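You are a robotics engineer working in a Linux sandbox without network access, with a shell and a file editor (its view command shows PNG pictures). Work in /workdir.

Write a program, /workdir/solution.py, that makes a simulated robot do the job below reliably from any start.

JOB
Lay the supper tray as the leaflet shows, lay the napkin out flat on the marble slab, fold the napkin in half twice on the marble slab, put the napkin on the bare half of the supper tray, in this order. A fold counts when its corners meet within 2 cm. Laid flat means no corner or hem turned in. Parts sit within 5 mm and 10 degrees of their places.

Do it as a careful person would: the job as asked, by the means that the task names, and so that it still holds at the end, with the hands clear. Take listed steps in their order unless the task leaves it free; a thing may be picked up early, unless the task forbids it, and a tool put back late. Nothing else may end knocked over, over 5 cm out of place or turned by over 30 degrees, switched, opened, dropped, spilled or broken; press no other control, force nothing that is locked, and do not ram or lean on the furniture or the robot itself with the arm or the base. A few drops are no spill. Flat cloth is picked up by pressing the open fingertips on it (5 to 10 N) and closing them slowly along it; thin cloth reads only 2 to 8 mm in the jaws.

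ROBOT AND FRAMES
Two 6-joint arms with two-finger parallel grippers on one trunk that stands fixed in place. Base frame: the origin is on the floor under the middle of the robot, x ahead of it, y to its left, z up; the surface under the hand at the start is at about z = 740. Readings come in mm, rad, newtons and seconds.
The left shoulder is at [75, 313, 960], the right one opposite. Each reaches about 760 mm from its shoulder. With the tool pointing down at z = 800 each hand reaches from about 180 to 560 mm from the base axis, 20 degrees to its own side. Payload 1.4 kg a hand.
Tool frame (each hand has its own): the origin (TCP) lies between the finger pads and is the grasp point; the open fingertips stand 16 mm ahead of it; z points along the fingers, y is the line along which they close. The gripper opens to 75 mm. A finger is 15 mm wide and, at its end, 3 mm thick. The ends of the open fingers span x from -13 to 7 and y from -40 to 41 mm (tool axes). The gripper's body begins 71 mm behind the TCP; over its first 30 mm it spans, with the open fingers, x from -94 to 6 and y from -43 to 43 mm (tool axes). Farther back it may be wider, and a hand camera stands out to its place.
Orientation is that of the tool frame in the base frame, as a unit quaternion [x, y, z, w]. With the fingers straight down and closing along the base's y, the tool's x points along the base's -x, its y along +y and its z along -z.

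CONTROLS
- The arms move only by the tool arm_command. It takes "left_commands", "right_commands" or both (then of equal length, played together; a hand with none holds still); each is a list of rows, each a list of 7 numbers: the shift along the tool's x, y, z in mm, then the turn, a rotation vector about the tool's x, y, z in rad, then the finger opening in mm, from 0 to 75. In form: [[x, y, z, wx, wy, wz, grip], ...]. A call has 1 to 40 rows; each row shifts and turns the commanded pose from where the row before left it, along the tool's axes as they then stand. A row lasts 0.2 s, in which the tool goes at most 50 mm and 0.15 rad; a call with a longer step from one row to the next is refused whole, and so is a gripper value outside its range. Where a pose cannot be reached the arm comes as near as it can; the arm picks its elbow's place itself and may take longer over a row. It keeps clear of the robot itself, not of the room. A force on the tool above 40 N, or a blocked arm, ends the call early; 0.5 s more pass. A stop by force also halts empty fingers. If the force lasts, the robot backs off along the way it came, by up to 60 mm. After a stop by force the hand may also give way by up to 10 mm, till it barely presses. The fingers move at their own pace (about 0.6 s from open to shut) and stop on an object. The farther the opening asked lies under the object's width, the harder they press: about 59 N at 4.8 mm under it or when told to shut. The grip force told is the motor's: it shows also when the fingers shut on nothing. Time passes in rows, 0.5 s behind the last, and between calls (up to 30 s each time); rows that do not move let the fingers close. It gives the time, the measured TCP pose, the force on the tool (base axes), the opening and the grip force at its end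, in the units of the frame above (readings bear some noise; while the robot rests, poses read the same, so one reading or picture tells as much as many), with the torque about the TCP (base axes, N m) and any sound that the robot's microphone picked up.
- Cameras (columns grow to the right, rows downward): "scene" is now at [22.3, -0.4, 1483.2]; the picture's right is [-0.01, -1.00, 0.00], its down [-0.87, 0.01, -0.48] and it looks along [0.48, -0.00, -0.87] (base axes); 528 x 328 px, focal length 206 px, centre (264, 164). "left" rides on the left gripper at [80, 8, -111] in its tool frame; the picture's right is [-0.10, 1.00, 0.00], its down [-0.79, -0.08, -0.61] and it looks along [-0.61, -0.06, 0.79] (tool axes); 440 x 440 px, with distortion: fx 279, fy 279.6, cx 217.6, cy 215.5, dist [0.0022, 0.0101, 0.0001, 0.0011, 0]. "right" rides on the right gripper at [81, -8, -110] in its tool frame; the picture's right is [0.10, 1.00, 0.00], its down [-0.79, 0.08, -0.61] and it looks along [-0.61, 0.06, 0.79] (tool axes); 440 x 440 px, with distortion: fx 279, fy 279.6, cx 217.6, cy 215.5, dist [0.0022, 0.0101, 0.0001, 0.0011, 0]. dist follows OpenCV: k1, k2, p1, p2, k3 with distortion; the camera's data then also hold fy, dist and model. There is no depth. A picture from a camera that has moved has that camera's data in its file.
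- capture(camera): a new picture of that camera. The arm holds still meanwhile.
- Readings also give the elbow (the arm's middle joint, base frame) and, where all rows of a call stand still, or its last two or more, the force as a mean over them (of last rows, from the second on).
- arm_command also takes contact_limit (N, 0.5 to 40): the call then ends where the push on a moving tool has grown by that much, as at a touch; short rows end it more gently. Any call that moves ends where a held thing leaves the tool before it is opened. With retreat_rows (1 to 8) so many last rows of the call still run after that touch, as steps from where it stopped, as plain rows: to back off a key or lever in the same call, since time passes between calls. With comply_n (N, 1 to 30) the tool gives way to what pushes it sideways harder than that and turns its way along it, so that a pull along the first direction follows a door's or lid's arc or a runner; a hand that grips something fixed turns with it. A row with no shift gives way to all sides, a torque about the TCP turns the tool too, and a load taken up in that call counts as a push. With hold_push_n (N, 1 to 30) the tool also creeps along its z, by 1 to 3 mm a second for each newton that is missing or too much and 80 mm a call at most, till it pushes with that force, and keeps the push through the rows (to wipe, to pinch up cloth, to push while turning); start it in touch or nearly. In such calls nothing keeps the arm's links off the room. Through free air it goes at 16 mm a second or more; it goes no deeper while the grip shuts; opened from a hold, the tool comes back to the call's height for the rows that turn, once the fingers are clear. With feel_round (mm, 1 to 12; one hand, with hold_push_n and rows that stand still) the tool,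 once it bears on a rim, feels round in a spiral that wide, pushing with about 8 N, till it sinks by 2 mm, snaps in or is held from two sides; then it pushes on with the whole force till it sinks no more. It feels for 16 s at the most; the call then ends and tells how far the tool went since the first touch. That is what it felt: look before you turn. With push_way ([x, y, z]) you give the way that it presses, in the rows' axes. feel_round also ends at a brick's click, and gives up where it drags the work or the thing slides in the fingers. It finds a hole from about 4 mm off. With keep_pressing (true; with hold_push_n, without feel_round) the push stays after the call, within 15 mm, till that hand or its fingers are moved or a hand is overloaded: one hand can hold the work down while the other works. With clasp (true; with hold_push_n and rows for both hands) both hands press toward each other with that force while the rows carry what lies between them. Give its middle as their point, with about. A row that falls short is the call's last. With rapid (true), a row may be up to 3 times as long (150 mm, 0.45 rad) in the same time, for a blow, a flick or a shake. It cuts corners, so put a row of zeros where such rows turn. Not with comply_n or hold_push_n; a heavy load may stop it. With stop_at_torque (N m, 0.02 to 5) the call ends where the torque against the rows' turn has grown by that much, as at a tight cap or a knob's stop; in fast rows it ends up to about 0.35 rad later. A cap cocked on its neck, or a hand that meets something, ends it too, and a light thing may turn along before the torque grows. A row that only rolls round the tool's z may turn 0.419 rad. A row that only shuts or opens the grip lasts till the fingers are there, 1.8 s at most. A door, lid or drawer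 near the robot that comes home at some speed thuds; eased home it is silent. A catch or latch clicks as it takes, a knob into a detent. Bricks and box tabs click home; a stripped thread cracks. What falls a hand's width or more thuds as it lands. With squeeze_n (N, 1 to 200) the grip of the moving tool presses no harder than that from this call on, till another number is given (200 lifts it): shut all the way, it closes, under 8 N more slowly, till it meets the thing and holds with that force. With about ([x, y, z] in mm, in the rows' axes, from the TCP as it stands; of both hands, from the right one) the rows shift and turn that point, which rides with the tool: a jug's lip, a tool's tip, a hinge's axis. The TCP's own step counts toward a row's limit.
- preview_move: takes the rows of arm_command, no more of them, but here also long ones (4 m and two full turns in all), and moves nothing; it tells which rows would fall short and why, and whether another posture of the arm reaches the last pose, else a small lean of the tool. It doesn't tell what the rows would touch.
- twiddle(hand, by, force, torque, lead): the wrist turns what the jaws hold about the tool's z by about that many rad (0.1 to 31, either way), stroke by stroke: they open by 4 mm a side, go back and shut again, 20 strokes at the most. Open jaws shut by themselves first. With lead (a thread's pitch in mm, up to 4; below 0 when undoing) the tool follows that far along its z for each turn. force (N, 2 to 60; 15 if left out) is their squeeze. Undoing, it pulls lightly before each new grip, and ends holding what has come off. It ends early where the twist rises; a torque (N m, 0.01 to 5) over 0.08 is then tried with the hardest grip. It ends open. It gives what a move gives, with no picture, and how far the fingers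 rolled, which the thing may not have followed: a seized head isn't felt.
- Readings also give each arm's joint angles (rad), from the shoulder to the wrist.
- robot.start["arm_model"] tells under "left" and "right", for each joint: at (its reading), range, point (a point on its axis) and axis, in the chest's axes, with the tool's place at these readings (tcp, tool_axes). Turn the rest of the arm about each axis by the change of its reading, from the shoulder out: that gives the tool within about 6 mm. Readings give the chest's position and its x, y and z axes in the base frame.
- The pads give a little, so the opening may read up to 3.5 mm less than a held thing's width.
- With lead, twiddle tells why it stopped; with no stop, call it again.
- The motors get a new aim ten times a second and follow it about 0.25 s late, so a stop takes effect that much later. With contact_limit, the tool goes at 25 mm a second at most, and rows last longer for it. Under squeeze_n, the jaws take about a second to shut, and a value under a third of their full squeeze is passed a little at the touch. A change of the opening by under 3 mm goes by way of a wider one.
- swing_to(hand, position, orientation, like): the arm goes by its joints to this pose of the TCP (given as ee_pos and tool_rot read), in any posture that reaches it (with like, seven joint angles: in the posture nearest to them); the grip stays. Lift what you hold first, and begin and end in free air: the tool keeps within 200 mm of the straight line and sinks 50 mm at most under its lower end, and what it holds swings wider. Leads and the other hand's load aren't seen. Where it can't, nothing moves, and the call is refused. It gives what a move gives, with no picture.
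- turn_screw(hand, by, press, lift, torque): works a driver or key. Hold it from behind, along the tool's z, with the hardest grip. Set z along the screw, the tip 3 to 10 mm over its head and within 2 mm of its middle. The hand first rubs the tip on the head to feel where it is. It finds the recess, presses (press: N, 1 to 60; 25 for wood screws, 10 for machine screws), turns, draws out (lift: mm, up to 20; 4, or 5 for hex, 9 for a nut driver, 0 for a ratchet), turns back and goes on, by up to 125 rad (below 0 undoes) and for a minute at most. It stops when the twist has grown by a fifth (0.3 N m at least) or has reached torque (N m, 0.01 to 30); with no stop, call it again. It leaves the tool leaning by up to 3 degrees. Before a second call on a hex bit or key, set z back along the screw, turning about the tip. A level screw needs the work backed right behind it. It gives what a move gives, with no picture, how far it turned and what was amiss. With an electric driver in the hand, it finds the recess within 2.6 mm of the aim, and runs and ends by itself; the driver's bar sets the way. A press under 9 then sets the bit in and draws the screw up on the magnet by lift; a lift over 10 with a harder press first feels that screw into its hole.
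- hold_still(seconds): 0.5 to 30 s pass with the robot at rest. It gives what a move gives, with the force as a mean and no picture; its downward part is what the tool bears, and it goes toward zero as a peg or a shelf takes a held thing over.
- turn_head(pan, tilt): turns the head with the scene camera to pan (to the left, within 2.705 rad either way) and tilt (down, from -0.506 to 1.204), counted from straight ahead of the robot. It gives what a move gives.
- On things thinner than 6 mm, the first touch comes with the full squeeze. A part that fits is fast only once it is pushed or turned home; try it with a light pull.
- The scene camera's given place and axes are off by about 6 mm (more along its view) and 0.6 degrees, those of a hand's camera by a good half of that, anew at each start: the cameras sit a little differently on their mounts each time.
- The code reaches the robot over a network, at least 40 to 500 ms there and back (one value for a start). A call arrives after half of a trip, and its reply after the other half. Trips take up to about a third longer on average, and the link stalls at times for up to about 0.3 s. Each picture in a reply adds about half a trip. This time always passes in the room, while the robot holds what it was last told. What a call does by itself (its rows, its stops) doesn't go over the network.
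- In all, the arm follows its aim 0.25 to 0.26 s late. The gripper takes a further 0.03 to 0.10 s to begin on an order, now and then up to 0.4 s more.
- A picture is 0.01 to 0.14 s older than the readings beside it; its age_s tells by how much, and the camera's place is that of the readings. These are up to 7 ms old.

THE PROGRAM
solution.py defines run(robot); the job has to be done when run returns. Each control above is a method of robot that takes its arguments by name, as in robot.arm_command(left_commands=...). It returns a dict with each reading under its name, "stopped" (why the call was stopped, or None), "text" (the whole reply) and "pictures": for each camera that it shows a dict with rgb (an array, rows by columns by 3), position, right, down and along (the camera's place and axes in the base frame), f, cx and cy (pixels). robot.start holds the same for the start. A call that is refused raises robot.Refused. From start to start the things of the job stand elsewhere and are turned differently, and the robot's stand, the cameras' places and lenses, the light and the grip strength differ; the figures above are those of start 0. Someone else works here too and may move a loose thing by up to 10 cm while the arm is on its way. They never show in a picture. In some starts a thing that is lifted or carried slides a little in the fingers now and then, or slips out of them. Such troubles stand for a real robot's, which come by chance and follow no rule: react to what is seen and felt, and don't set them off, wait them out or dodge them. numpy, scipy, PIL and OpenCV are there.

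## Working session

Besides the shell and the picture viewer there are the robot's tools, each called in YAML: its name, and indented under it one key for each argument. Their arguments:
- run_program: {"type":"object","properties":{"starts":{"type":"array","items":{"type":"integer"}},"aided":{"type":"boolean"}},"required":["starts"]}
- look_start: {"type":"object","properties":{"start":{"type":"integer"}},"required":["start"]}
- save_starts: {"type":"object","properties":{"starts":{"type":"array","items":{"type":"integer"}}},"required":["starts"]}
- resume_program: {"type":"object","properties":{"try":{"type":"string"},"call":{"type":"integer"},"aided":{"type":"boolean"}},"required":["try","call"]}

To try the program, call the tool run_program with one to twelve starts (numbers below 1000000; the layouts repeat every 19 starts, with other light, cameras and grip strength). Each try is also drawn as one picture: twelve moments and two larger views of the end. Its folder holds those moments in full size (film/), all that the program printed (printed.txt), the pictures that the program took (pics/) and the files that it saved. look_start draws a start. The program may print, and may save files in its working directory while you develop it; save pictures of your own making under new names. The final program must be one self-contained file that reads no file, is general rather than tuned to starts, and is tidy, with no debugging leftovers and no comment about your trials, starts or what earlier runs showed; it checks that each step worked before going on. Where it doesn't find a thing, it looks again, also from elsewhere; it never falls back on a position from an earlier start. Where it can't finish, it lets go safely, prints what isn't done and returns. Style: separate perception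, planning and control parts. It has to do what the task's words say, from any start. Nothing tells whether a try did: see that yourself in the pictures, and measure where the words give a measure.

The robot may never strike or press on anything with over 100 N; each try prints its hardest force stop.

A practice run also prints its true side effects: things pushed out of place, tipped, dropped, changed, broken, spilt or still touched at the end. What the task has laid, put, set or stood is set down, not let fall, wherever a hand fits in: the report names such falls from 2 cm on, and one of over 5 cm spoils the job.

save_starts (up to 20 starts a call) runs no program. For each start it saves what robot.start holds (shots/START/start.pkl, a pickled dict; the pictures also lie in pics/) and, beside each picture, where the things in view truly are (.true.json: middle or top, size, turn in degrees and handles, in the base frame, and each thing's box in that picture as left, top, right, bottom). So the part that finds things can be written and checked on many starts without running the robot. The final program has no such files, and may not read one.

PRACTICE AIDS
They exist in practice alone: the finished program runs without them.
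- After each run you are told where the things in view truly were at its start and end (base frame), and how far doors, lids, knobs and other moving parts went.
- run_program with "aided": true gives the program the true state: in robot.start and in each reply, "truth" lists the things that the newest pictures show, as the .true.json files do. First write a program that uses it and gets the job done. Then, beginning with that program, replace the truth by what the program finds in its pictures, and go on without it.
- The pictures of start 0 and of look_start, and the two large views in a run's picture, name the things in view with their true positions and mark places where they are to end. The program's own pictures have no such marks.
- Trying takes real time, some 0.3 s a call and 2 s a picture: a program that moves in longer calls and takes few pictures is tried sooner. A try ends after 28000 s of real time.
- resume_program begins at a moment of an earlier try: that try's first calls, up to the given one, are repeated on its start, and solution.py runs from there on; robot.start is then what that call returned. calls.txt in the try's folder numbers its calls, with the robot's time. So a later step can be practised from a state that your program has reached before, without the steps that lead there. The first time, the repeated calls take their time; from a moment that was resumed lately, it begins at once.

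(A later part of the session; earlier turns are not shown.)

View /workdir/tmp/a.png

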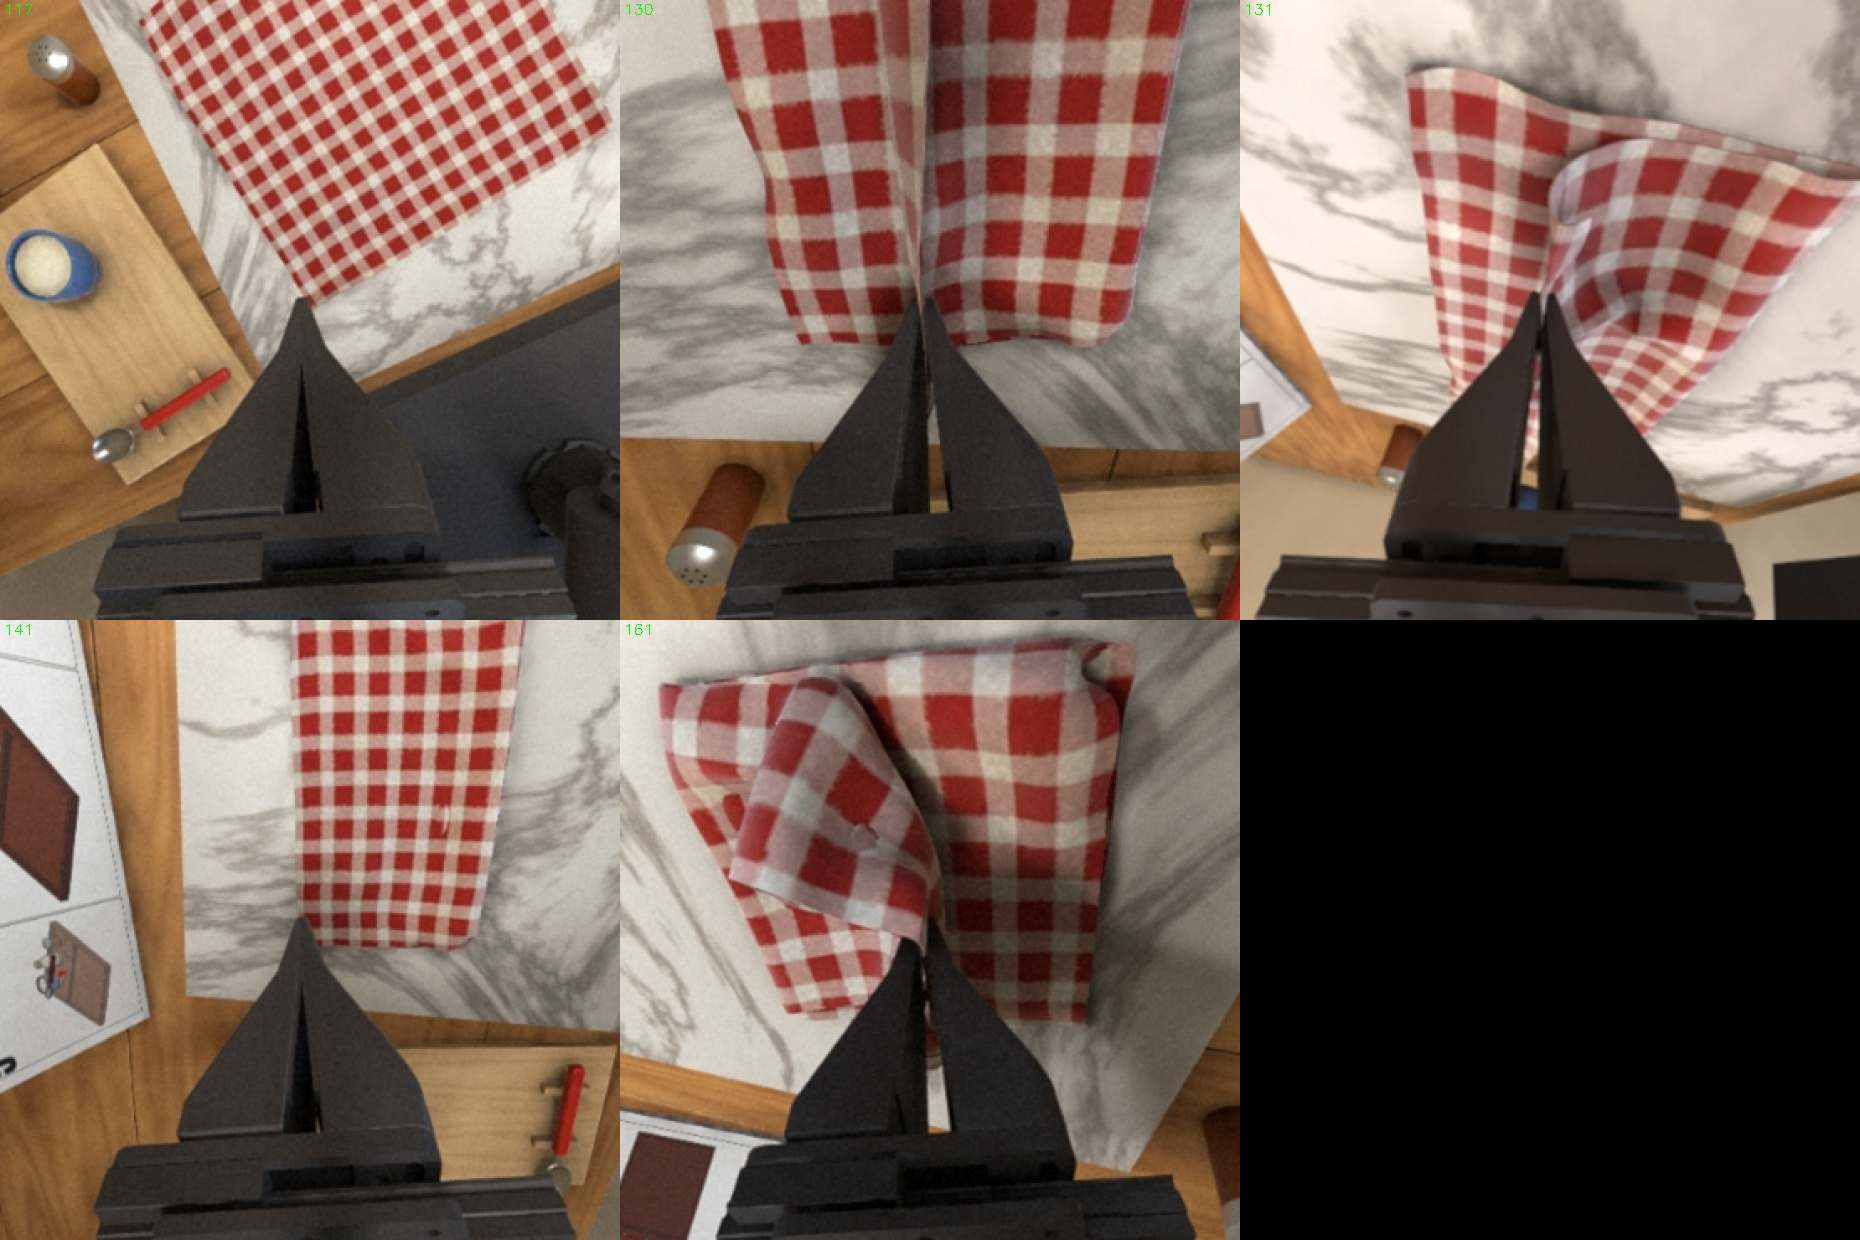

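```bash
cd /workdir && ls dev tmp | head -100 && wc -l dev/p*.py dev/x*.py && cat b.sh
```

```text
dev:
ba.py
bundle.py
devlog.py
ed.py
fake.py
fake2.py
fit.py
fit2.py
fl.py
g.sh
kin0.py
lag.py
lays.py
lg.py
ov.py
oz.py
p0_geometry.py
p1_views.py
p2_things.py
p3_napkin.py
p4_planning.py
p5_a_itemplan.py
p5_clothplan.py
p6_control.py
p7_hands.py
p8_items.py
p9_cloth.py
pv.py
reg.py
reg2.py
rel.py
resid.py
sets.py
st.py
stiff.py
stops.py
t_find.py
t_hold.py
t_items.py
t_plan.py
t_plan2.py
t_prof.py
t_seat.py
t_table.py
t_tray.py
t_tray2.py
vw.py
x_base.py
x_cal.py
x_close.py
x_cloth.py
x_clothlib.py
x_items.py
x_lib2.py
x_meas.py
x_pin.py
x_prev.py

tmp:
a.png
b.png
b_031_start0.pkl
b_031_start1.pkl
b_031_start11.pkl
b_031_start15.pkl
b_031_start2.pkl
b_031_start3.pkl
b_031_start9.pkl
ba_004_start0.pkl
ba_004_start11.pkl
ba_004_start12.pkl
ba_004_start6.pkl
c.png
c_024_start22.pkl
c_024_start27.pkl
c_025_start26.pkl
c_025_start33.pkl
c_026_start19.pkl
c_026_start20.pkl
c_026_start23.pkl
c_029_start21.pkl
c_029_start29.pkl
c_029_start32.pkl
c_029_start36.pkl
c_030_start0.pkl
c_030_start18.pkl
c_030_start2.pkl
c_030_start5.pkl
c_031_start0.pkl
c_031_start1.pkl
c_031_start11.pkl
c_031_start15.pkl
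c_031_start2.pkl
c_031_start3.pkl
c_031_start8.pkl
c_031_start9.pkl
c_032_start0.pkl
c_032_start1.pkl
c_032_start11.pkl
   282 dev/p0_geometry.py
   271 dev/p1_views.py
   325 dev/p2_things.py
   120 dev/p3_napkin.py
   127 dev/p4_planning.py
    89 dev/p5_a_itemplan.py
   102 dev/p5_clothplan.py
   178 dev/p6_control.py
   169 dev/p7_hands.py
   222 dev/p8_items.py
   195 dev/p9_cloth.py
    14 dev/pv.py
    72 dev/x_base.py
    45 dev/x_cal.py
    19 dev/x_close.py
    34 dev/x_cloth.py
    75 dev/x_clothlib.py
     8 dev/x_items.py
    56 dev/x_lib2.py
    24 dev/x_meas.py
    40 dev/x_pin.py
     6 dev/x_prev.py
  2473 total
cd /workdir/dev; cat p[0-9]*.py x_base.py "$@" devlog.py > ../solution.py; python3 -m py_compile ../solution.py; date
rm -rf /workdir/tmp/lock*
```

```bash
cd /workdir && cat dev/p0_geometry.py dev/p1_views.py dev/p3_napkin.py
```

```text
"""Lays the supper tray, then flattens the napkin, folds it twice and puts it on the tray.

Parts: geometry, perception, planning, control and the job. Lengths are in mm, angles in rad."""

from contextlib import suppress
from functools import cached_property, reduce

import cv2
import numpy as np
from scipy import ndimage
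from scipy.sparse.csgraph import dijkstra
from scipy.spatial.transform import Rotation

# ======================================================================================
# Geometry
# ======================================================================================

TABLE_Z = 740.0
JOINTS = [0, 1, 3, 4, 5, 6]          # the third of the seven readings is no joint
UP = np.array([0.0, 0.0, 1.0])


class Trouble(Exception):
    """A step could not be done as planned."""


def norm(v):
    return np.sqrt(np.einsum("...i,...i", v, v))


def unit(v):
    return np.asarray(v, float) / np.maximum(norm(v), 1e-9)[..., None]


def turn(vector):
    """Rotation matrices of rotation vectors."""
    vector = np.asarray(vector, float)
    return Rotation.from_rotvec(vector.reshape(-1, 3)).as_matrix().reshape(vector.shape + (3,))


def turn_vector(matrix):
    return Rotation.from_matrix(matrix.reshape(-1, 3, 3)).as_rotvec().reshape(matrix.shape[:-1])


def about(axis, angle):
    return turn(np.asarray(angle, float)[..., None] * axis)


def apply(matrix, vector):
    return (matrix @ np.asarray(vector, float)[..., None])[..., 0]


def compose(outer, inner):
    """A pose is a place and axes."""
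    return outer[0] + outer[1] @ inner[0], outer[1] @ inner[1]


def inverse(pose):
    return -pose[0] @ pose[1], pose[1].T


def wrap(angle, period=2 * np.pi):
    return (angle + period / 2) % period - period / 2


def heading(v):
    return np.arctan2(np.asarray(v)[..., 1], np.asarray(v)[..., 0])


def way(angle):
    return np.stack([np.cos(angle), np.sin(angle), np.zeros_like(angle)], -1)


def at_height(point, z):
    return np.stack(np.broadcast_arrays(np.asarray(point)[..., 0], np.asarray(point)[..., 1], z), -1).astype(float)


def combinations(*ranges):
    return [grid.ravel() for grid in np.meshgrid(*ranges, indexing="ij")]


def resample(rows, marks, count):
    """So many rows, evenly spaced by their rising marks."""
    return np.array([np.interp(np.linspace(marks[0], marks[-1], count), marks, column) for column in rows.T]).T


def tool_axes(yaw, tilt=0.0):
    """Fingers down, the hand's back toward the heading yaw, the tips swung that way by tilt."""
    return about(UP, yaw) @ about([0, 1, 0], np.pi - np.asarray(tilt))


def camera_axes(picture):
    return turn(turn_vector(np.array([picture["right"], picture["down"], picture["along"]]).T))


class Kinematics:
    """One arm's joints, from the model that the robot gives. All methods take arrays of poses too."""

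    MARGIN = 0.09
    LEVEL = np.array([0, 0, np.pi / 2, 0, np.pi / 2, 0])    # the posture with the tool pointing along x

    def __init__(self, start, side):
        model = start["arm_model"][side]
        chest, origin = np.array(start["chest axes"]).T, np.array(start["chest position"])
        self.at = np.array(model["at"])[JOINTS]
        limits = np.array(model["range"])[JOINTS]
        self.low, self.high = limits[:, 0] + self.MARGIN, limits[:, 1] - self.MARGIN
        self.points = np.array(model["point"])[JOINTS] @ chest.T + origin
        self.axes = unit(np.array(model["axis"])[JOINTS] @ chest.T)
        self.tcp = chest @ model["tcp"] + origin
        self.tool = turn(turn_vector(chest @ np.array(model["tool_axes"]).T))
        self.base = self.points[0]
        self.level = self.chain(self.LEVEL)

    def chain(self, q):
        """The tool's place and axes, and each joint's point and axis."""
        steps = about(self.axes, q - self.at)
        rot, shift, points, axes = np.eye(3) + 0 * steps[..., 0, :, :], 0.0, [], []
        for joint, (point, axis) in enumerate(zip(self.points, self.axes)):
            points.append(rot @ point + shift)
            axes.append(rot @ axis)
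            rot = rot @ steps[..., joint, :, :]
            shift = points[-1] - rot @ point
        return rot @ self.tcp + shift, rot @ self.tool, np.stack(points, -2), np.stack(axes, -2)

    def pose(self, q):
        return self.chain(q)[:2]

    def bearing(self, point):
        return heading(np.asarray(point)[..., :2] - self.base[:2])

    def solve(self, place, axes):
        """Joint angles for a pose with the elbow up, whatever the joints' limits; NaN if it is too far."""
        tcp, tool, points, joint_axes = self.level
        wrist0 = at_height(points[4], points[5, 2])
        wrist = place + axes @ (tool.T @ (wrist0 - tcp))
        yaw = self.bearing(wrist) - self.bearing(wrist0)
        rest = about(UP, -yaw) @ axes @ tool.T
        pitch = np.arctan2(-rest[..., 2, 0], rest[..., 0, 0])
        swing = np.arcsin(np.clip(rest[..., 1, 0], -1, 1))
        roll = np.arctan2(-rest[..., 1, 2], rest[..., 1, 1])
        shoulder, elbow, bend, end0, end = [norm(p[..., :2] - self.base[:2]) - 1j * p[..., 2]
                                            for p in (*points[1:4], wrist0, wrist)]
        upper, fore = elbow - shoulder, bend - elbow
        span = end - (end0 - bend) * np.exp(1j * pitch) - shoulder
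        with np.errstate(invalid="ignore"):
            lift = np.arccos((abs(upper) ** 2 + abs(span) ** 2 - abs(fore) ** 2) / (2 * abs(upper * span)))
        first = np.angle(span / upper) - lift
        second = np.angle((span - upper * np.exp(1j * np.nan_to_num(first))) / fore)
        return self.LEVEL + np.stack([yaw * joint_axes[0, 2], wrap(first), wrap(second - first), wrap(pitch - second),
                                      swing * joint_axes[4, 2], roll * joint_axes[5, 0]], -1)


class ArmModel:
    """Where a hand and its camera truly are at given motor angles.

    The errors are joint offsets, a shift and a turn of the base, those of the camera, and the droop of three links."""

    SPREAD = np.r_[np.radians([0.6, 0.4, 0.4, 3, 3, 3]), 20, 20, 8, np.radians([0.3, 1, 0.01]), 3.5, 3.5, 3.5,
                   np.radians([0.3, 0.3, 0.3, 0.4, 0.4, 0.8])]
    BACKLASH = np.radians([0.2, 0.08, 0.05, 0.09, 0.14, 0.1])

    def __init__(self, start, side):
        self.side, self.kin = side, Kinematics(start, side)
        picture = start["pictures"][side]
        self.mount_place = self.kin.tool.T @ (picture["position"] - self.kin.tcp)
        self.mount_axes = self.kin.tool.T @ camera_axes(picture)
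        self.errors, self.white = 0 * self.SPREAD, np.zeros(2)

    @staticmethod
    def overhang(q):
        return np.sin(np.cumsum(q * [0, 1, 1, 1, 0, 0], -1)) * [0, 1, 1, 1, 0, 0]

    def offsets(self, q):
        return self.errors[:6] + self.overhang(q) * np.r_[0, self.errors[18:], 0, 0]

    def chain(self, q):
        lean, base = turn(self.errors[9:12]), self.kin.base
        shift = base + self.errors[6:9] - lean @ base
        place, axes, points, joint_axes = self.kin.chain(q + self.offsets(q))
        return place @ lean.T + shift, lean @ axes, points @ lean.T + shift, joint_axes @ lean.T

    def pose(self, q):
        return self.chain(q)[:2]

    def solve(self, place, axes, spare=0.03):
        """Motor angles for true poses, and whether the arm can take them neither stretched out nor folded up."""
        lean, base = turn(self.errors[9:12]), self.kin.base
        angles = self.kin.solve(base + (place - base - self.errors[6:9]) @ lean, lean.T @ axes)
        q = angles - self.offsets(angles - self.offsets(angles))
        within = ((q > self.kin.low + spare) & (q < self.kin.high - spare)).all(-1)
        return np.nan_to_num(q), within & (np.abs(q[..., 2] - 1.55) < 1.28 - 6 * spare)

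    def mount(self):
        return self.mount_place + self.errors[12:15], turn(self.errors[15:18]) @ self.mount_axes

    def camera(self, q):
        (place, axes), (offset, mount) = self.pose(q), self.mount()
        return place + axes @ offset, axes @ mount

    def camera_jacobian(self, q):
        """Shift and turn of the camera for a change of each error."""
        place, axes, points, joint_axes = self.chain(q)
        eye, none = place + axes @ self.mount()[0], np.zeros((3, 3))
        joints = np.c_[np.cross(joint_axes, eye - points), joint_axes]
        mounts = np.block([[np.eye(3), none], [np.cross(np.eye(3), eye - points[0]), np.eye(3)], [axes.T, none], [none, axes.T]])
        return np.vstack([joints, mounts, (joints * self.overhang(q)[:, None])[1:4]]).T

    def balls(self, q, opening, true=True):
        """Middles and radii of balls that fill the fingers, the hand and the arm: truly, or as the robot reads them."""
        place, axes, points, joint_axes = self.chain(q) if true else self.kin.chain(q)
        hand = hand_balls(opening, self.mount_place[1])
        shoulder, elbow, bend, wrist = np.moveaxis(points[..., 1:5, :], -2, 0)
        outward = joint_axes[..., 4, :] * self.kin.level[3][4, 2]
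        links = [(wrist + 15 * outward, 42), (bend, 42)]
        links += [(bend + (elbow - bend) * t, 48) for t in (0.25, 0.5, 0.75, 1)]
        links += [(elbow + (shoulder - elbow) * t, 42) for t in (0.2, 0.4, 0.6, 0.8, 1)]
        links += [(points[..., 0, :], 45)]
        middles = np.concatenate([place[..., None, :] + hand[:, :3] @ np.swapaxes(axes, -1, -2),
                                  np.stack([link[0] for link in links], -2)], -2)
        return middles, np.r_[hand[:, 3], [link[1] for link in links]]


FINGERTIP = np.array([6.5, 1.7, 15.5])      # the shut +y finger's end as the hand's camera sees it
TIPS = np.array([2.0, 0.0, 16.0])           # the point between the fingertips
FINGER_SECTIONS = [(16, -3, 7, 2.5), (-16, -26, 8, 6.5), (-53, -70, 8, 23), (-70, -90, 8, 25)]  # z, x from, x to, thickness
FINGER_BALLS, HAND_BALLS, UPPER_ARM_BALLS = slice(0, 30), slice(0, 45), slice(-6, None)


def hand_balls(opening, camera_y):
    """Rows of x, y, z and radius in tool axes."""
    finger = [(4.5, 13.5, 2.5), (-1, 13.5, 2.5), (4, 4, 3), (-8, 4, 3), (4, -7, 3.5), (-15, -7, 3.5), (3, -19, 4.5),
              (-10, -19, 4.5), (-24, -19, 4.5), (0, -35, 8), (-18, -35, 8), (-37, -35, 8), (-4, -59, 14), (-40, -59, 14),
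              (-78, -61, 14)]
    balls = [(x, side * (opening / 2 + r - 0.7), z, r) for x, z, r in finger for side in (-1, 1)]
    balls += [(x, y, -76, 15) for x in (-10, -44, -78) for y in (-34, 0, 34)]
    balls += [(-44, 0, -105, 34), (-44, 0, -135, 33), (-44, 0, -166, 35), (10, 0, -120, 10), (45, 0, -120, 10),
              (88, camera_y, -120, 21)]
    return np.array(balls, float)


def hand_hulls(opening):
    """Convex pieces of the gripper in tool axes: two for each finger, then the body."""
    hulls = []
    for side in (-1, 1):
        for pair in zip(FINGER_SECTIONS, FINGER_SECTIONS[1:]):
            hulls.append([[x, side * (opening / 2 + y), z] for z, x0, x1, thick in pair
                          for x in (x0, x1) for y in (0, thick)])
    hulls.append([[x, y, z] for x in (-92, -12) for y in (-48, 48) for z in (-62, -100)])
    hulls.append([[x, y + opening / 2, z] for x in (-12, 8) for y in (-37, 26) for z in (-62, -75)])
    return [np.array(h, float) for h in hulls]


def signed_distance(beyond):
    """The distance from a solid of points that lie so far beyond each pair of its faces."""
    return norm(np.maximum(beyond, 0)) + np.minimum(reduce(np.maximum, np.moveaxis(beyond, -1, 0)), 0)


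class Box:
    def __init__(self, middle, half, axes=np.eye(3)):
        self.middle, self.half, self.axes = np.asarray(middle, float), np.asarray(half, float), axes

    def distance(self, points):
        return signed_distance(np.abs((points - self.middle) @ self.axes) - self.half)


class Cylinder:
    def __init__(self, foot, axis, length, radius):
        self.middle, self.axis, self.half = foot + axis * length / 2, axis, np.array([length / 2, radius])

    def distance(self, points):
        along = (points - self.middle) @ self.axis
        return signed_distance(np.stack([np.abs(along), norm(points - self.middle - along[..., None] * self.axis)], -1) - self.half)


class Balls:
    def __init__(self, middles, radii):
        self.middles, self.radii = middles, radii

    def distance(self, points):
        squares = (points ** 2).sum(-1)[..., None] - 2 * points @ self.middles.T + (self.middles ** 2).sum(-1)
        return (np.sqrt(np.abs(squares)) - self.radii).min(-1)


# ======================================================================================
# Perception: pictures and calibration
# ======================================================================================

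class Grid:
    """A level raster; rows run along x, columns along y."""

    def __init__(self, low, high, step=1.0):
        self.low, self.step = np.asarray(low, float)[:2], step
        self.shape = tuple(np.ceil((np.asarray(high)[:2] - self.low) / step).astype(int))

    def points(self, z=TABLE_Z):
        x, y = np.indices(self.shape) * self.step + self.low[:, None, None]
        return np.stack([x, y, np.full(self.shape, z)], -1)

    def place(self, pixels):
        return np.asarray(pixels, float)[..., ::-1] * self.step + self.low

    def pixel(self, places):
        return ((np.asarray(places)[..., :2] - self.low) / self.step)[..., ::-1]


def sample(image, pixels, outside=0):
    """The image's values at pixels of any shape."""
    flat = np.asarray(pixels, np.float32).reshape(-1, 2)
    padded = np.resize(flat, (len(flat) // 512 + 1, 512, 2))
    values = cv2.remap(image, padded, None, cv2.INTER_LINEAR, borderValue=(outside,) * 4)
    return values.reshape(-1, *image.shape[2:])[:len(flat)].reshape(np.shape(pixels)[:-1] + image.shape[2:])


def disc(radius):
    return cv2.getStructuringElement(cv2.MORPH_ELLIPSE, (2 * int(radius) + 1,) * 2)


def blur(image, sigma):
    return cv2.GaussianBlur(np.asarray(image, np.float32), (0, 0), sigma)


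class View:
    """A hand camera's picture and where it was taken from."""

    # warmth = log(R / B) and redness = log(R B / G^2) beside those of the marble, and the spread of each
    COLOURS = {"white": (0.04, -0.02, 0.13, 0.05), "pale": (0.44, -0.11, 0.09, 0.045), "wood": (0.77, -0.16, 0.1, 0.05),
               "tray": (0.8, 0.18, 0.14, 0.055), "brown": (1.3, 0, 0.19, 0.12), "red": (1.25, 0.9, 0.3, 0.2),
               "gold": (1.55, -0.95, 0.35, 0.22), "blue": (-0.75, 0.05, 0.3, 0.15)}

    def __init__(self, picture, model, q, opening):
        self.rgb = np.ascontiguousarray(picture["rgb"])
        self.matrix = np.array([[picture["f"], 0, picture["cx"]],
                                [0, picture.get("fy", picture["f"]), picture["cy"]], [0, 0, 1]])
        self.dist = np.array(picture.get("dist", np.zeros(5)), float)
        self.model, self.q, self.opening = model, q, opening
        self.slack = np.zeros(6)
        self.locate()
        logs = np.log(blur(self.rgb, 0.7) + 6)
        self.warmth, self.redness = logs @ np.float32([1, 0, -1]), logs @ np.float32([1, -2, 1])
< truncated lines 341-406 >
...    best = np.maximum(best, merit)
    return values, best > 0


def find_white(views):
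    """Warmth and redness that the marble has for this camera."""
    tints = np.concatenate([np.dstack([v.warmth, v.redness])[(v.clear > 0) & (v.rgb[..., 1] > 100)] for v in views])
    white = np.array([0.17, -0.03])
    for width in (0.2, 0.12, 0.08):
        white = np.median(tints[(np.abs(tints - white) < width).all(1)], 0)
    return np.float32(white)


def find_fingertips(views):
    """Pixels of the two open fingertips: the fingers stay dark while the background changes."""
    zoom = 4
    bright = np.max([blur(v.rgb[..., 0], 0.6) for v in views], 0)
    view, tips = views[0], []
    for side in (-1, 1):
        tip = (FINGERTIP + [0, view.opening / 2, 0]) * [1, side, 1]
        left, top = np.int32(view.project(view.tool[0] + view.tool[1] @ tip)) - 30
        patch = cv2.resize(bright[top:top + 80, left:left + 60], None, fx=zoom, fy=zoom, interpolation=cv2.INTER_CUBIC)
        labels, _ = ndimage.label(patch < (np.percentile(patch, 4) + np.percentile(patch, 65)) / 2)
        rows, columns = np.nonzero(labels == np.bincount(labels[-1], minlength=2)[1:].argmax() + 1)
        if len(rows) > 1000 and rows.min() > 0:
            pixel = np.array([columns[rows < rows.min() + 10].mean() + 0.5, rows.min()]) / zoom - 0.5
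            tips.append((tip, view.local_rays(pixel + [left, top])))
    return tips


class Calibration:
    """Finds both arms' errors from the table's texture in overlapping pictures, and from the fingertips."""

    SLACK = np.radians([0.12, 0.05, 0.05, 0.1, 0.12, 0.12])
    COUNT = len(ArmModel.SPREAD)

    def __init__(self, models):
        self.models, self.views, self.tips = list(models), [], {}
        self.features, self.pairs, self.rays = [], [], []
        self.decks = []     # boxes whose tops lie above the table
        self.sift = cv2.SIFT_create(1200, contrastThreshold=0.01)

    def add(self, view):
        middle = view.on_level([220, 130])
        grid = Grid(np.maximum(middle[:2] - 380, [150, -2000]), np.minimum(middle[:2] + 380, [800, 2000]))
        if min(grid.shape) < 100:
            return
        points = grid.points()
        pixels = view.project(points)
        smooth = blur(view.rgb, 1.5)
        red = (smooth[..., 0] > 1.9 * smooth[..., 1]) & (smooth[..., 2] > 0.55 * smooth[..., 1])
        usable = view.free(16) & (cv2.dilate(np.uint8(red | (smooth.max(2) < 50)), disc(7)) == 0)
        mask = (sample(usable, pixels) > 0) & (np.linalg.norm(points - view.place, axis=2) < 2 * (view.place[2] - TABLE_Z))
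        grey = sample(cv2.cvtColor(view.rgb, cv2.COLOR_RGB2GRAY), pixels)
        keys, codes = self.sift.detectAndCompute(grey, cv2.erode(np.uint8(mask), disc(5)))
        if len(keys) < 20:
            return
        places = grid.place([k.pt for k in keys])
        rays = view.local_rays(view.project(np.c_[places, np.full(len(places), TABLE_Z)]))
        for index, (other_places, other_rays, other_codes) in enumerate(self.features):
            found = np.array([(a.queryIdx, a.trainIdx) for a, b in cv2.BFMatcher().knnMatch(codes, other_codes, k=2)
                              if a.distance < 0.78 * b.distance
                              and np.abs(places[a.queryIdx] - other_places[a.trainIdx]).max() < 110])
            if len(found) >= 12:
                _, good = cv2.findHomography(places[found[:, 0]], other_places[found[:, 1]], cv2.RANSAC, 1.6)
                found = found[good.ravel() > 0]
            if len(found) >= 12:
                for a, b in found[::len(found) // 50 + 1]:
                    self.pairs.append((len(self.views), index))
                    self.rays.append((rays[a], other_rays[b]))
        self.views.append(view)
        self.features.append((places, rays, codes))

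    def solve(self, scales=(30, 15, 8, 4, 2, 1.2, 0.8, 0.6, 0.6, 0.6)):
        """Refines the errors; gives the median mismatch in pixels."""
        pairs, rays = np.array(self.pairs), np.array(self.rays)
        levels = self._levels(pairs, rays)
        pairs, rays, levels = [part[np.isfinite(levels)] for part in (pairs, rays, levels)]
        spread = np.concatenate([ArmModel.SPREAD] * 2 + [self.SLACK] * len(self.views))
        for scale in scales:
            state = np.concatenate([m.errors for m in self.models] + [v.slack for v in self.views])
            miss, jac = self._match_terms(pairs, rays, levels)
            weight = np.repeat(1 / (1 + (miss ** 2).sum(1) / scale ** 2), 2) / 0.6
            rows, misses = [jac * weight[:, None], np.diag(1 / spread)], [miss.ravel() * weight, state / spread]
            for index, model in enumerate(self.models):
                own, own_jac = numeric_jacobian(lambda errors: self._own_terms(model, errors), model.errors,
                                                1e-3 * ArmModel.SPREAD)
                rows.append(np.pad(own_jac, ((0, 0), (self.COUNT * index, len(state) - self.COUNT * (index + 1)))))
                misses.append(own)
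            rows = np.vstack(rows)
            state = state - np.linalg.solve(rows.T @ rows, rows.T @ np.concatenate(misses))
            for model, errors in zip(self.models, state[:2 * self.COUNT].reshape(2, -1)):
                model.errors = errors
            for view, slack in zip(self.views, state[2 * self.COUNT:].reshape(-1, 6)):
                view.slack = slack
                view.locate()
        return float(np.median(np.linalg.norm(miss, axis=1)))

    def _reach(self, pairs, rays, levels):
        """The cameras' places for each match, and the ways from there to its level."""
        origins = np.array([v.place for v in self.views])[pairs]
        ways = np.einsum("nkij,nkj->nki", np.array([v.axes for v in self.views])[pairs], rays)
        return origins, ways * (levels[:, None, None] - origins[..., 2:]) / ways[..., 2:]

    def _levels(self, pairs, rays):
        """The height of each matched point; NaN near the edge of a deck."""
        levels = np.full(len(pairs), TABLE_Z)
        points = sum(self._reach(pairs, rays, levels)).mean(1)
        for deck in self.decks:
            beyond = (np.abs((points - deck.middle) @ deck.axes) - deck.half)[:, :2].max(1)
            levels[beyond < 24] = np.nan
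            levels[beyond < -10] = deck.middle[2] + deck.half[2]
        return levels

    def _match_terms(self, pairs, rays, levels):
        """How far apart the two rays of each match meet the table, and the derivatives of that."""
        count = len(self.views)
        by_errors, by_slack = np.zeros((count, 6, 2, self.COUNT)), np.zeros((count, 6, count, 6))
        for index, view in enumerate(self.views):
            camera = view.model.camera_jacobian(view.q)
            by_errors[index, :, self.models.index(view.model)], by_slack[index, :, index] = camera, camera[:, :6]
        chain = np.c_[by_errors.reshape(6 * count, -1), by_slack.reshape(6 * count, -1)]
        origins, reach = self._reach(pairs, rays, levels)
        flatten = np.eye(3)[:2] - (reach[..., :2] / reach[..., 2:])[..., None] * UP
        local = np.concatenate([flatten, np.cross(reach[:, :, None], flatten)], -1)
        pixel = ((reach ** 2).sum(2) / -reach[..., 2]).mean(1) / self.views[0].matrix[0, 0]
        jac = np.zeros((len(pairs), 2, count, 6))
        jac[np.arange(len(pairs)), :, pairs[:, 0]] = local[:, 0]
        jac[np.arange(len(pairs)), :, pairs[:, 1]] = -local[:, 1]
        hits = (origins + reach)[..., :2]
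        jac = (jac / pixel[:, None, None, None]).reshape(-1, 6 * count) @ chain
        return (hits[:, 0] - hits[:, 1]) / pixel[:, None], jac

    def _own_terms(self, model, errors):
        """The fingertips show where they should, and the hand is near its reading at the start."""
        kept, model.errors = model.errors, errors
        terms = [(model.pose(model.kin.at)[0] - model.kin.tcp) / 5.0]
        place, axes = model.mount()
        for tip, ray in self.tips.get(model.side, []):
            local = (tip - place) @ axes
            terms.append((local[:2] / local[2] - ray[:2]) / 0.002)
        model.errors = kept
        return np.concatenate(terms)


def numeric_jacobian(function, x, steps):
    value = function(x)
    return value, np.array([(function(x + d) - value) / s for d, s in zip(np.diag(steps), steps)]).T


# ======================================================================================
# Perception: the napkin
# ======================================================================================

NAPKIN_SIDE = 288.0


class Napkin:
    """The napkin's outline from above, and its four outermost corners, anticlockwise from the near right one."""

    def __init__(self, views, middle, tray):
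        grid = Grid(middle - 260, middle + 260)
        points = grid.points(middle[2] + 3)
        red, self.seen = mosaic(views, points, lambda view: view.redness)
        plain = np.median(red[self.seen & (np.abs(red) < 0.15)])
        checks = self.seen & (red - plain > np.where(tray.distance(points) < 14, 0.6, 0.27))
        checks = cv2.morphologyEx(np.uint8(checks), cv2.MORPH_OPEN, disc(1))
        whole = cv2.dilate(cv2.erode(checks, disc(5)), disc(9))     # a whole check has pale cloth around it
        cloth = cv2.morphologyEx(checks | whole, cv2.MORPH_CLOSE, disc(14))
        outlines = cv2.findContours(cloth, cv2.RETR_EXTERNAL, cv2.CHAIN_APPROX_NONE)[0]
        outline = max(outlines, key=cv2.contourArea, default=None)
        if outline is None or cv2.contourArea(outline) < 5000:
            raise Trouble("the napkin is not in view")
        self.grid, self.area, self.pattern = grid, cv2.contourArea(outline), blur(dark_checks(red - plain), 1.5)
        self.outline = at_height(grid.place(outline[:, 0]), TABLE_Z)
        self.hull = at_height(grid.place(cv2.convexHull(outline)[:, 0]), TABLE_Z)
        self.corners = widest_four(self.hull)
        self.middle = self.corners.mean(0)

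    def box(self):
        return Box((self.hull.min(0) + self.hull.max(0)) / 2, np.ptp(self.hull, axis=0) / 2 + [-10, -10, 55])

    def edge(self, start, end, low, high):
        """A point and the direction of the outline between low and high mm along the way from start to end."""
        ahead = unit(end - start)
        inward = np.cross(UP, ahead) * np.sign(np.cross(ahead, self.middle - start)[2])
        along, across = (self.outline - start) @ ahead, (self.outline - start) @ inward
        stops = np.linspace(low, high, 24)
        depth = np.array([across[np.abs(along - stop) < 4].min(initial=99) for stop in stops])
        slope = np.median((depth[12:] - depth[:12]) / (stops[12] - stops[0]))
        return start + np.median(depth - slope * stops) * inward, unit(ahead + slope * inward)

    def frame(self):
        """Where the corners would be if the four sides ran straight on."""
        sides = zip(self.corners, np.roll(self.corners, -1, 0))
        lines = [self.edge(a, b, 0.08 * norm(b - a), 0.92 * norm(b - a)) for a, b in sides]
        return np.array([crossing(*lines[k - 1], *lines[k]) for k in range(4)])

    def hem_point(self, corner, toward, distance):
        """The point of the edge at that distance from a corner, and the way inward there."""
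        start, end, other = self.corners[[corner, toward, (2 * corner - toward) % 4]]
        point, ahead = self.edge(start, end, max(distance - 25, 4), distance + 35)
        meeting = crossing(point, ahead, *self.edge(start, other, 4, 40))
        inward = np.cross(UP, ahead) * np.sign(np.cross(end - start, self.middle - start)[2])
        return point + (distance + np.clip((meeting - point) @ ahead, -6, 6)) * ahead, inward

    def dents(self):
        """How far the outline stays from each corner of the frame, and how far it strays from each side."""
        frame = self.frame()
        rim = np.linspace(frame, np.roll(frame, -1, 0), 25)
        gaps = norm(rim[:, :, None] - self.outline).min(-1)
        return gaps[0], gaps[3:-3].max(0)

    def sides(self):
        frame = self.frame()
        return norm(np.roll(frame, -1, 0) - frame)

    def is_flat(self):
        return self.area > 0.93 * NAPKIN_SIDE ** 2 and self.sides().min() > NAPKIN_SIDE - 24

    def still_lies(self, view, corner):
        """Whether the view shows cloth where that corner lay."""
        patch = self.frame()[corner] + 30 * unit(self.middle - self.frame()[corner])
        red, seen = mosaic([view], Grid(patch - 20, patch + 20, 2).points(), lambda view: view.redness)
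        return seen.mean() > 0.3 and (red[seen] > 0.5).mean() > 0.1

    def motion(self, views, behind, ahead, spin, shift):
        """Renews the turn and shift that the cloth ahead of the point behind has made, by its checks and its edge."""
        points = self.grid.points(TABLE_Z + 3)[::4, ::4].reshape(-1, 3)
        hull = np.float32(self.hull[:, :2])
        points = points[(points - behind) @ ahead > 12]
        points = points[[cv2.pointPolygonTest(hull, tuple(point[:2]), True) > -28 for point in points]]
        places, values = [], []
        for view in views:
            red, seen = mosaic([view], points, lambda view: view.redness)
            seen &= norm(points - view.place) < 1.9 * (view.place[2] - TABLE_Z)
            plain = view.redness[(view.free() > 0) & (np.abs(view.redness) < 0.15)]
            places += list(points[seen])
            values += list(dark_checks(red[seen] - np.median(plain)))
        if len(places) < 60:
            return spin, shift
        some = np.linspace(0, len(places) - 1, 700).astype(int)
        places, values = (np.array(places)[some] - shift) @ spin, np.array(values)[some]
        pivot, best = places.mean(0), np.zeros(3)
        for steps, count in (([2.5, 2.5, 0.03], 10), ([0.6, 0.6, 0.007], 4)):
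            tried = best + np.array(combinations(*[np.arange(-n, n + 1) for n in (count, count, 4)])).T * steps
            before = (places - pivot - at_height(tried, 0)[:, None]) @ about(UP, tried[:, 2]) + pivot
            misfit = np.abs(sample(self.pattern, self.grid.pixel(before)) - values).mean(1)
            best = tried[(misfit + 0.02 * ((tried / [25, 20, 0.1]) ** 2).sum(1)).argmin()]
        more = about(UP, best[2])
        return spin @ more, shift + spin @ (pivot + at_height(best, 0) - more @ pivot)


def dark_checks(redness):
    return np.clip((redness - 0.08) / 0.6, 0, 1)


def crossing(first, first_way, second, second_way):
    sine = np.cross(first_way, second_way)[2]
    return first + first_way * np.cross(second - first, second_way)[2] / (sine if abs(sine) > 0.05 else np.inf)


def widest_four(hull):
    """The four points of a convex outline that span the largest area."""
    height = np.cross((hull[None] - hull[:, None])[:, :, None], (hull[None] - hull[:, None])[:, None])[..., 2]
    a, c = np.unravel_index((height.max(2) - height.min(2)).argmax(), height.shape[:2])
    corners = hull[[a, height[a, c].argmin(), c, height[a, c].argmax()]]
    return np.roll(corners, -corners.sum(1).argmin(), 0)
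```

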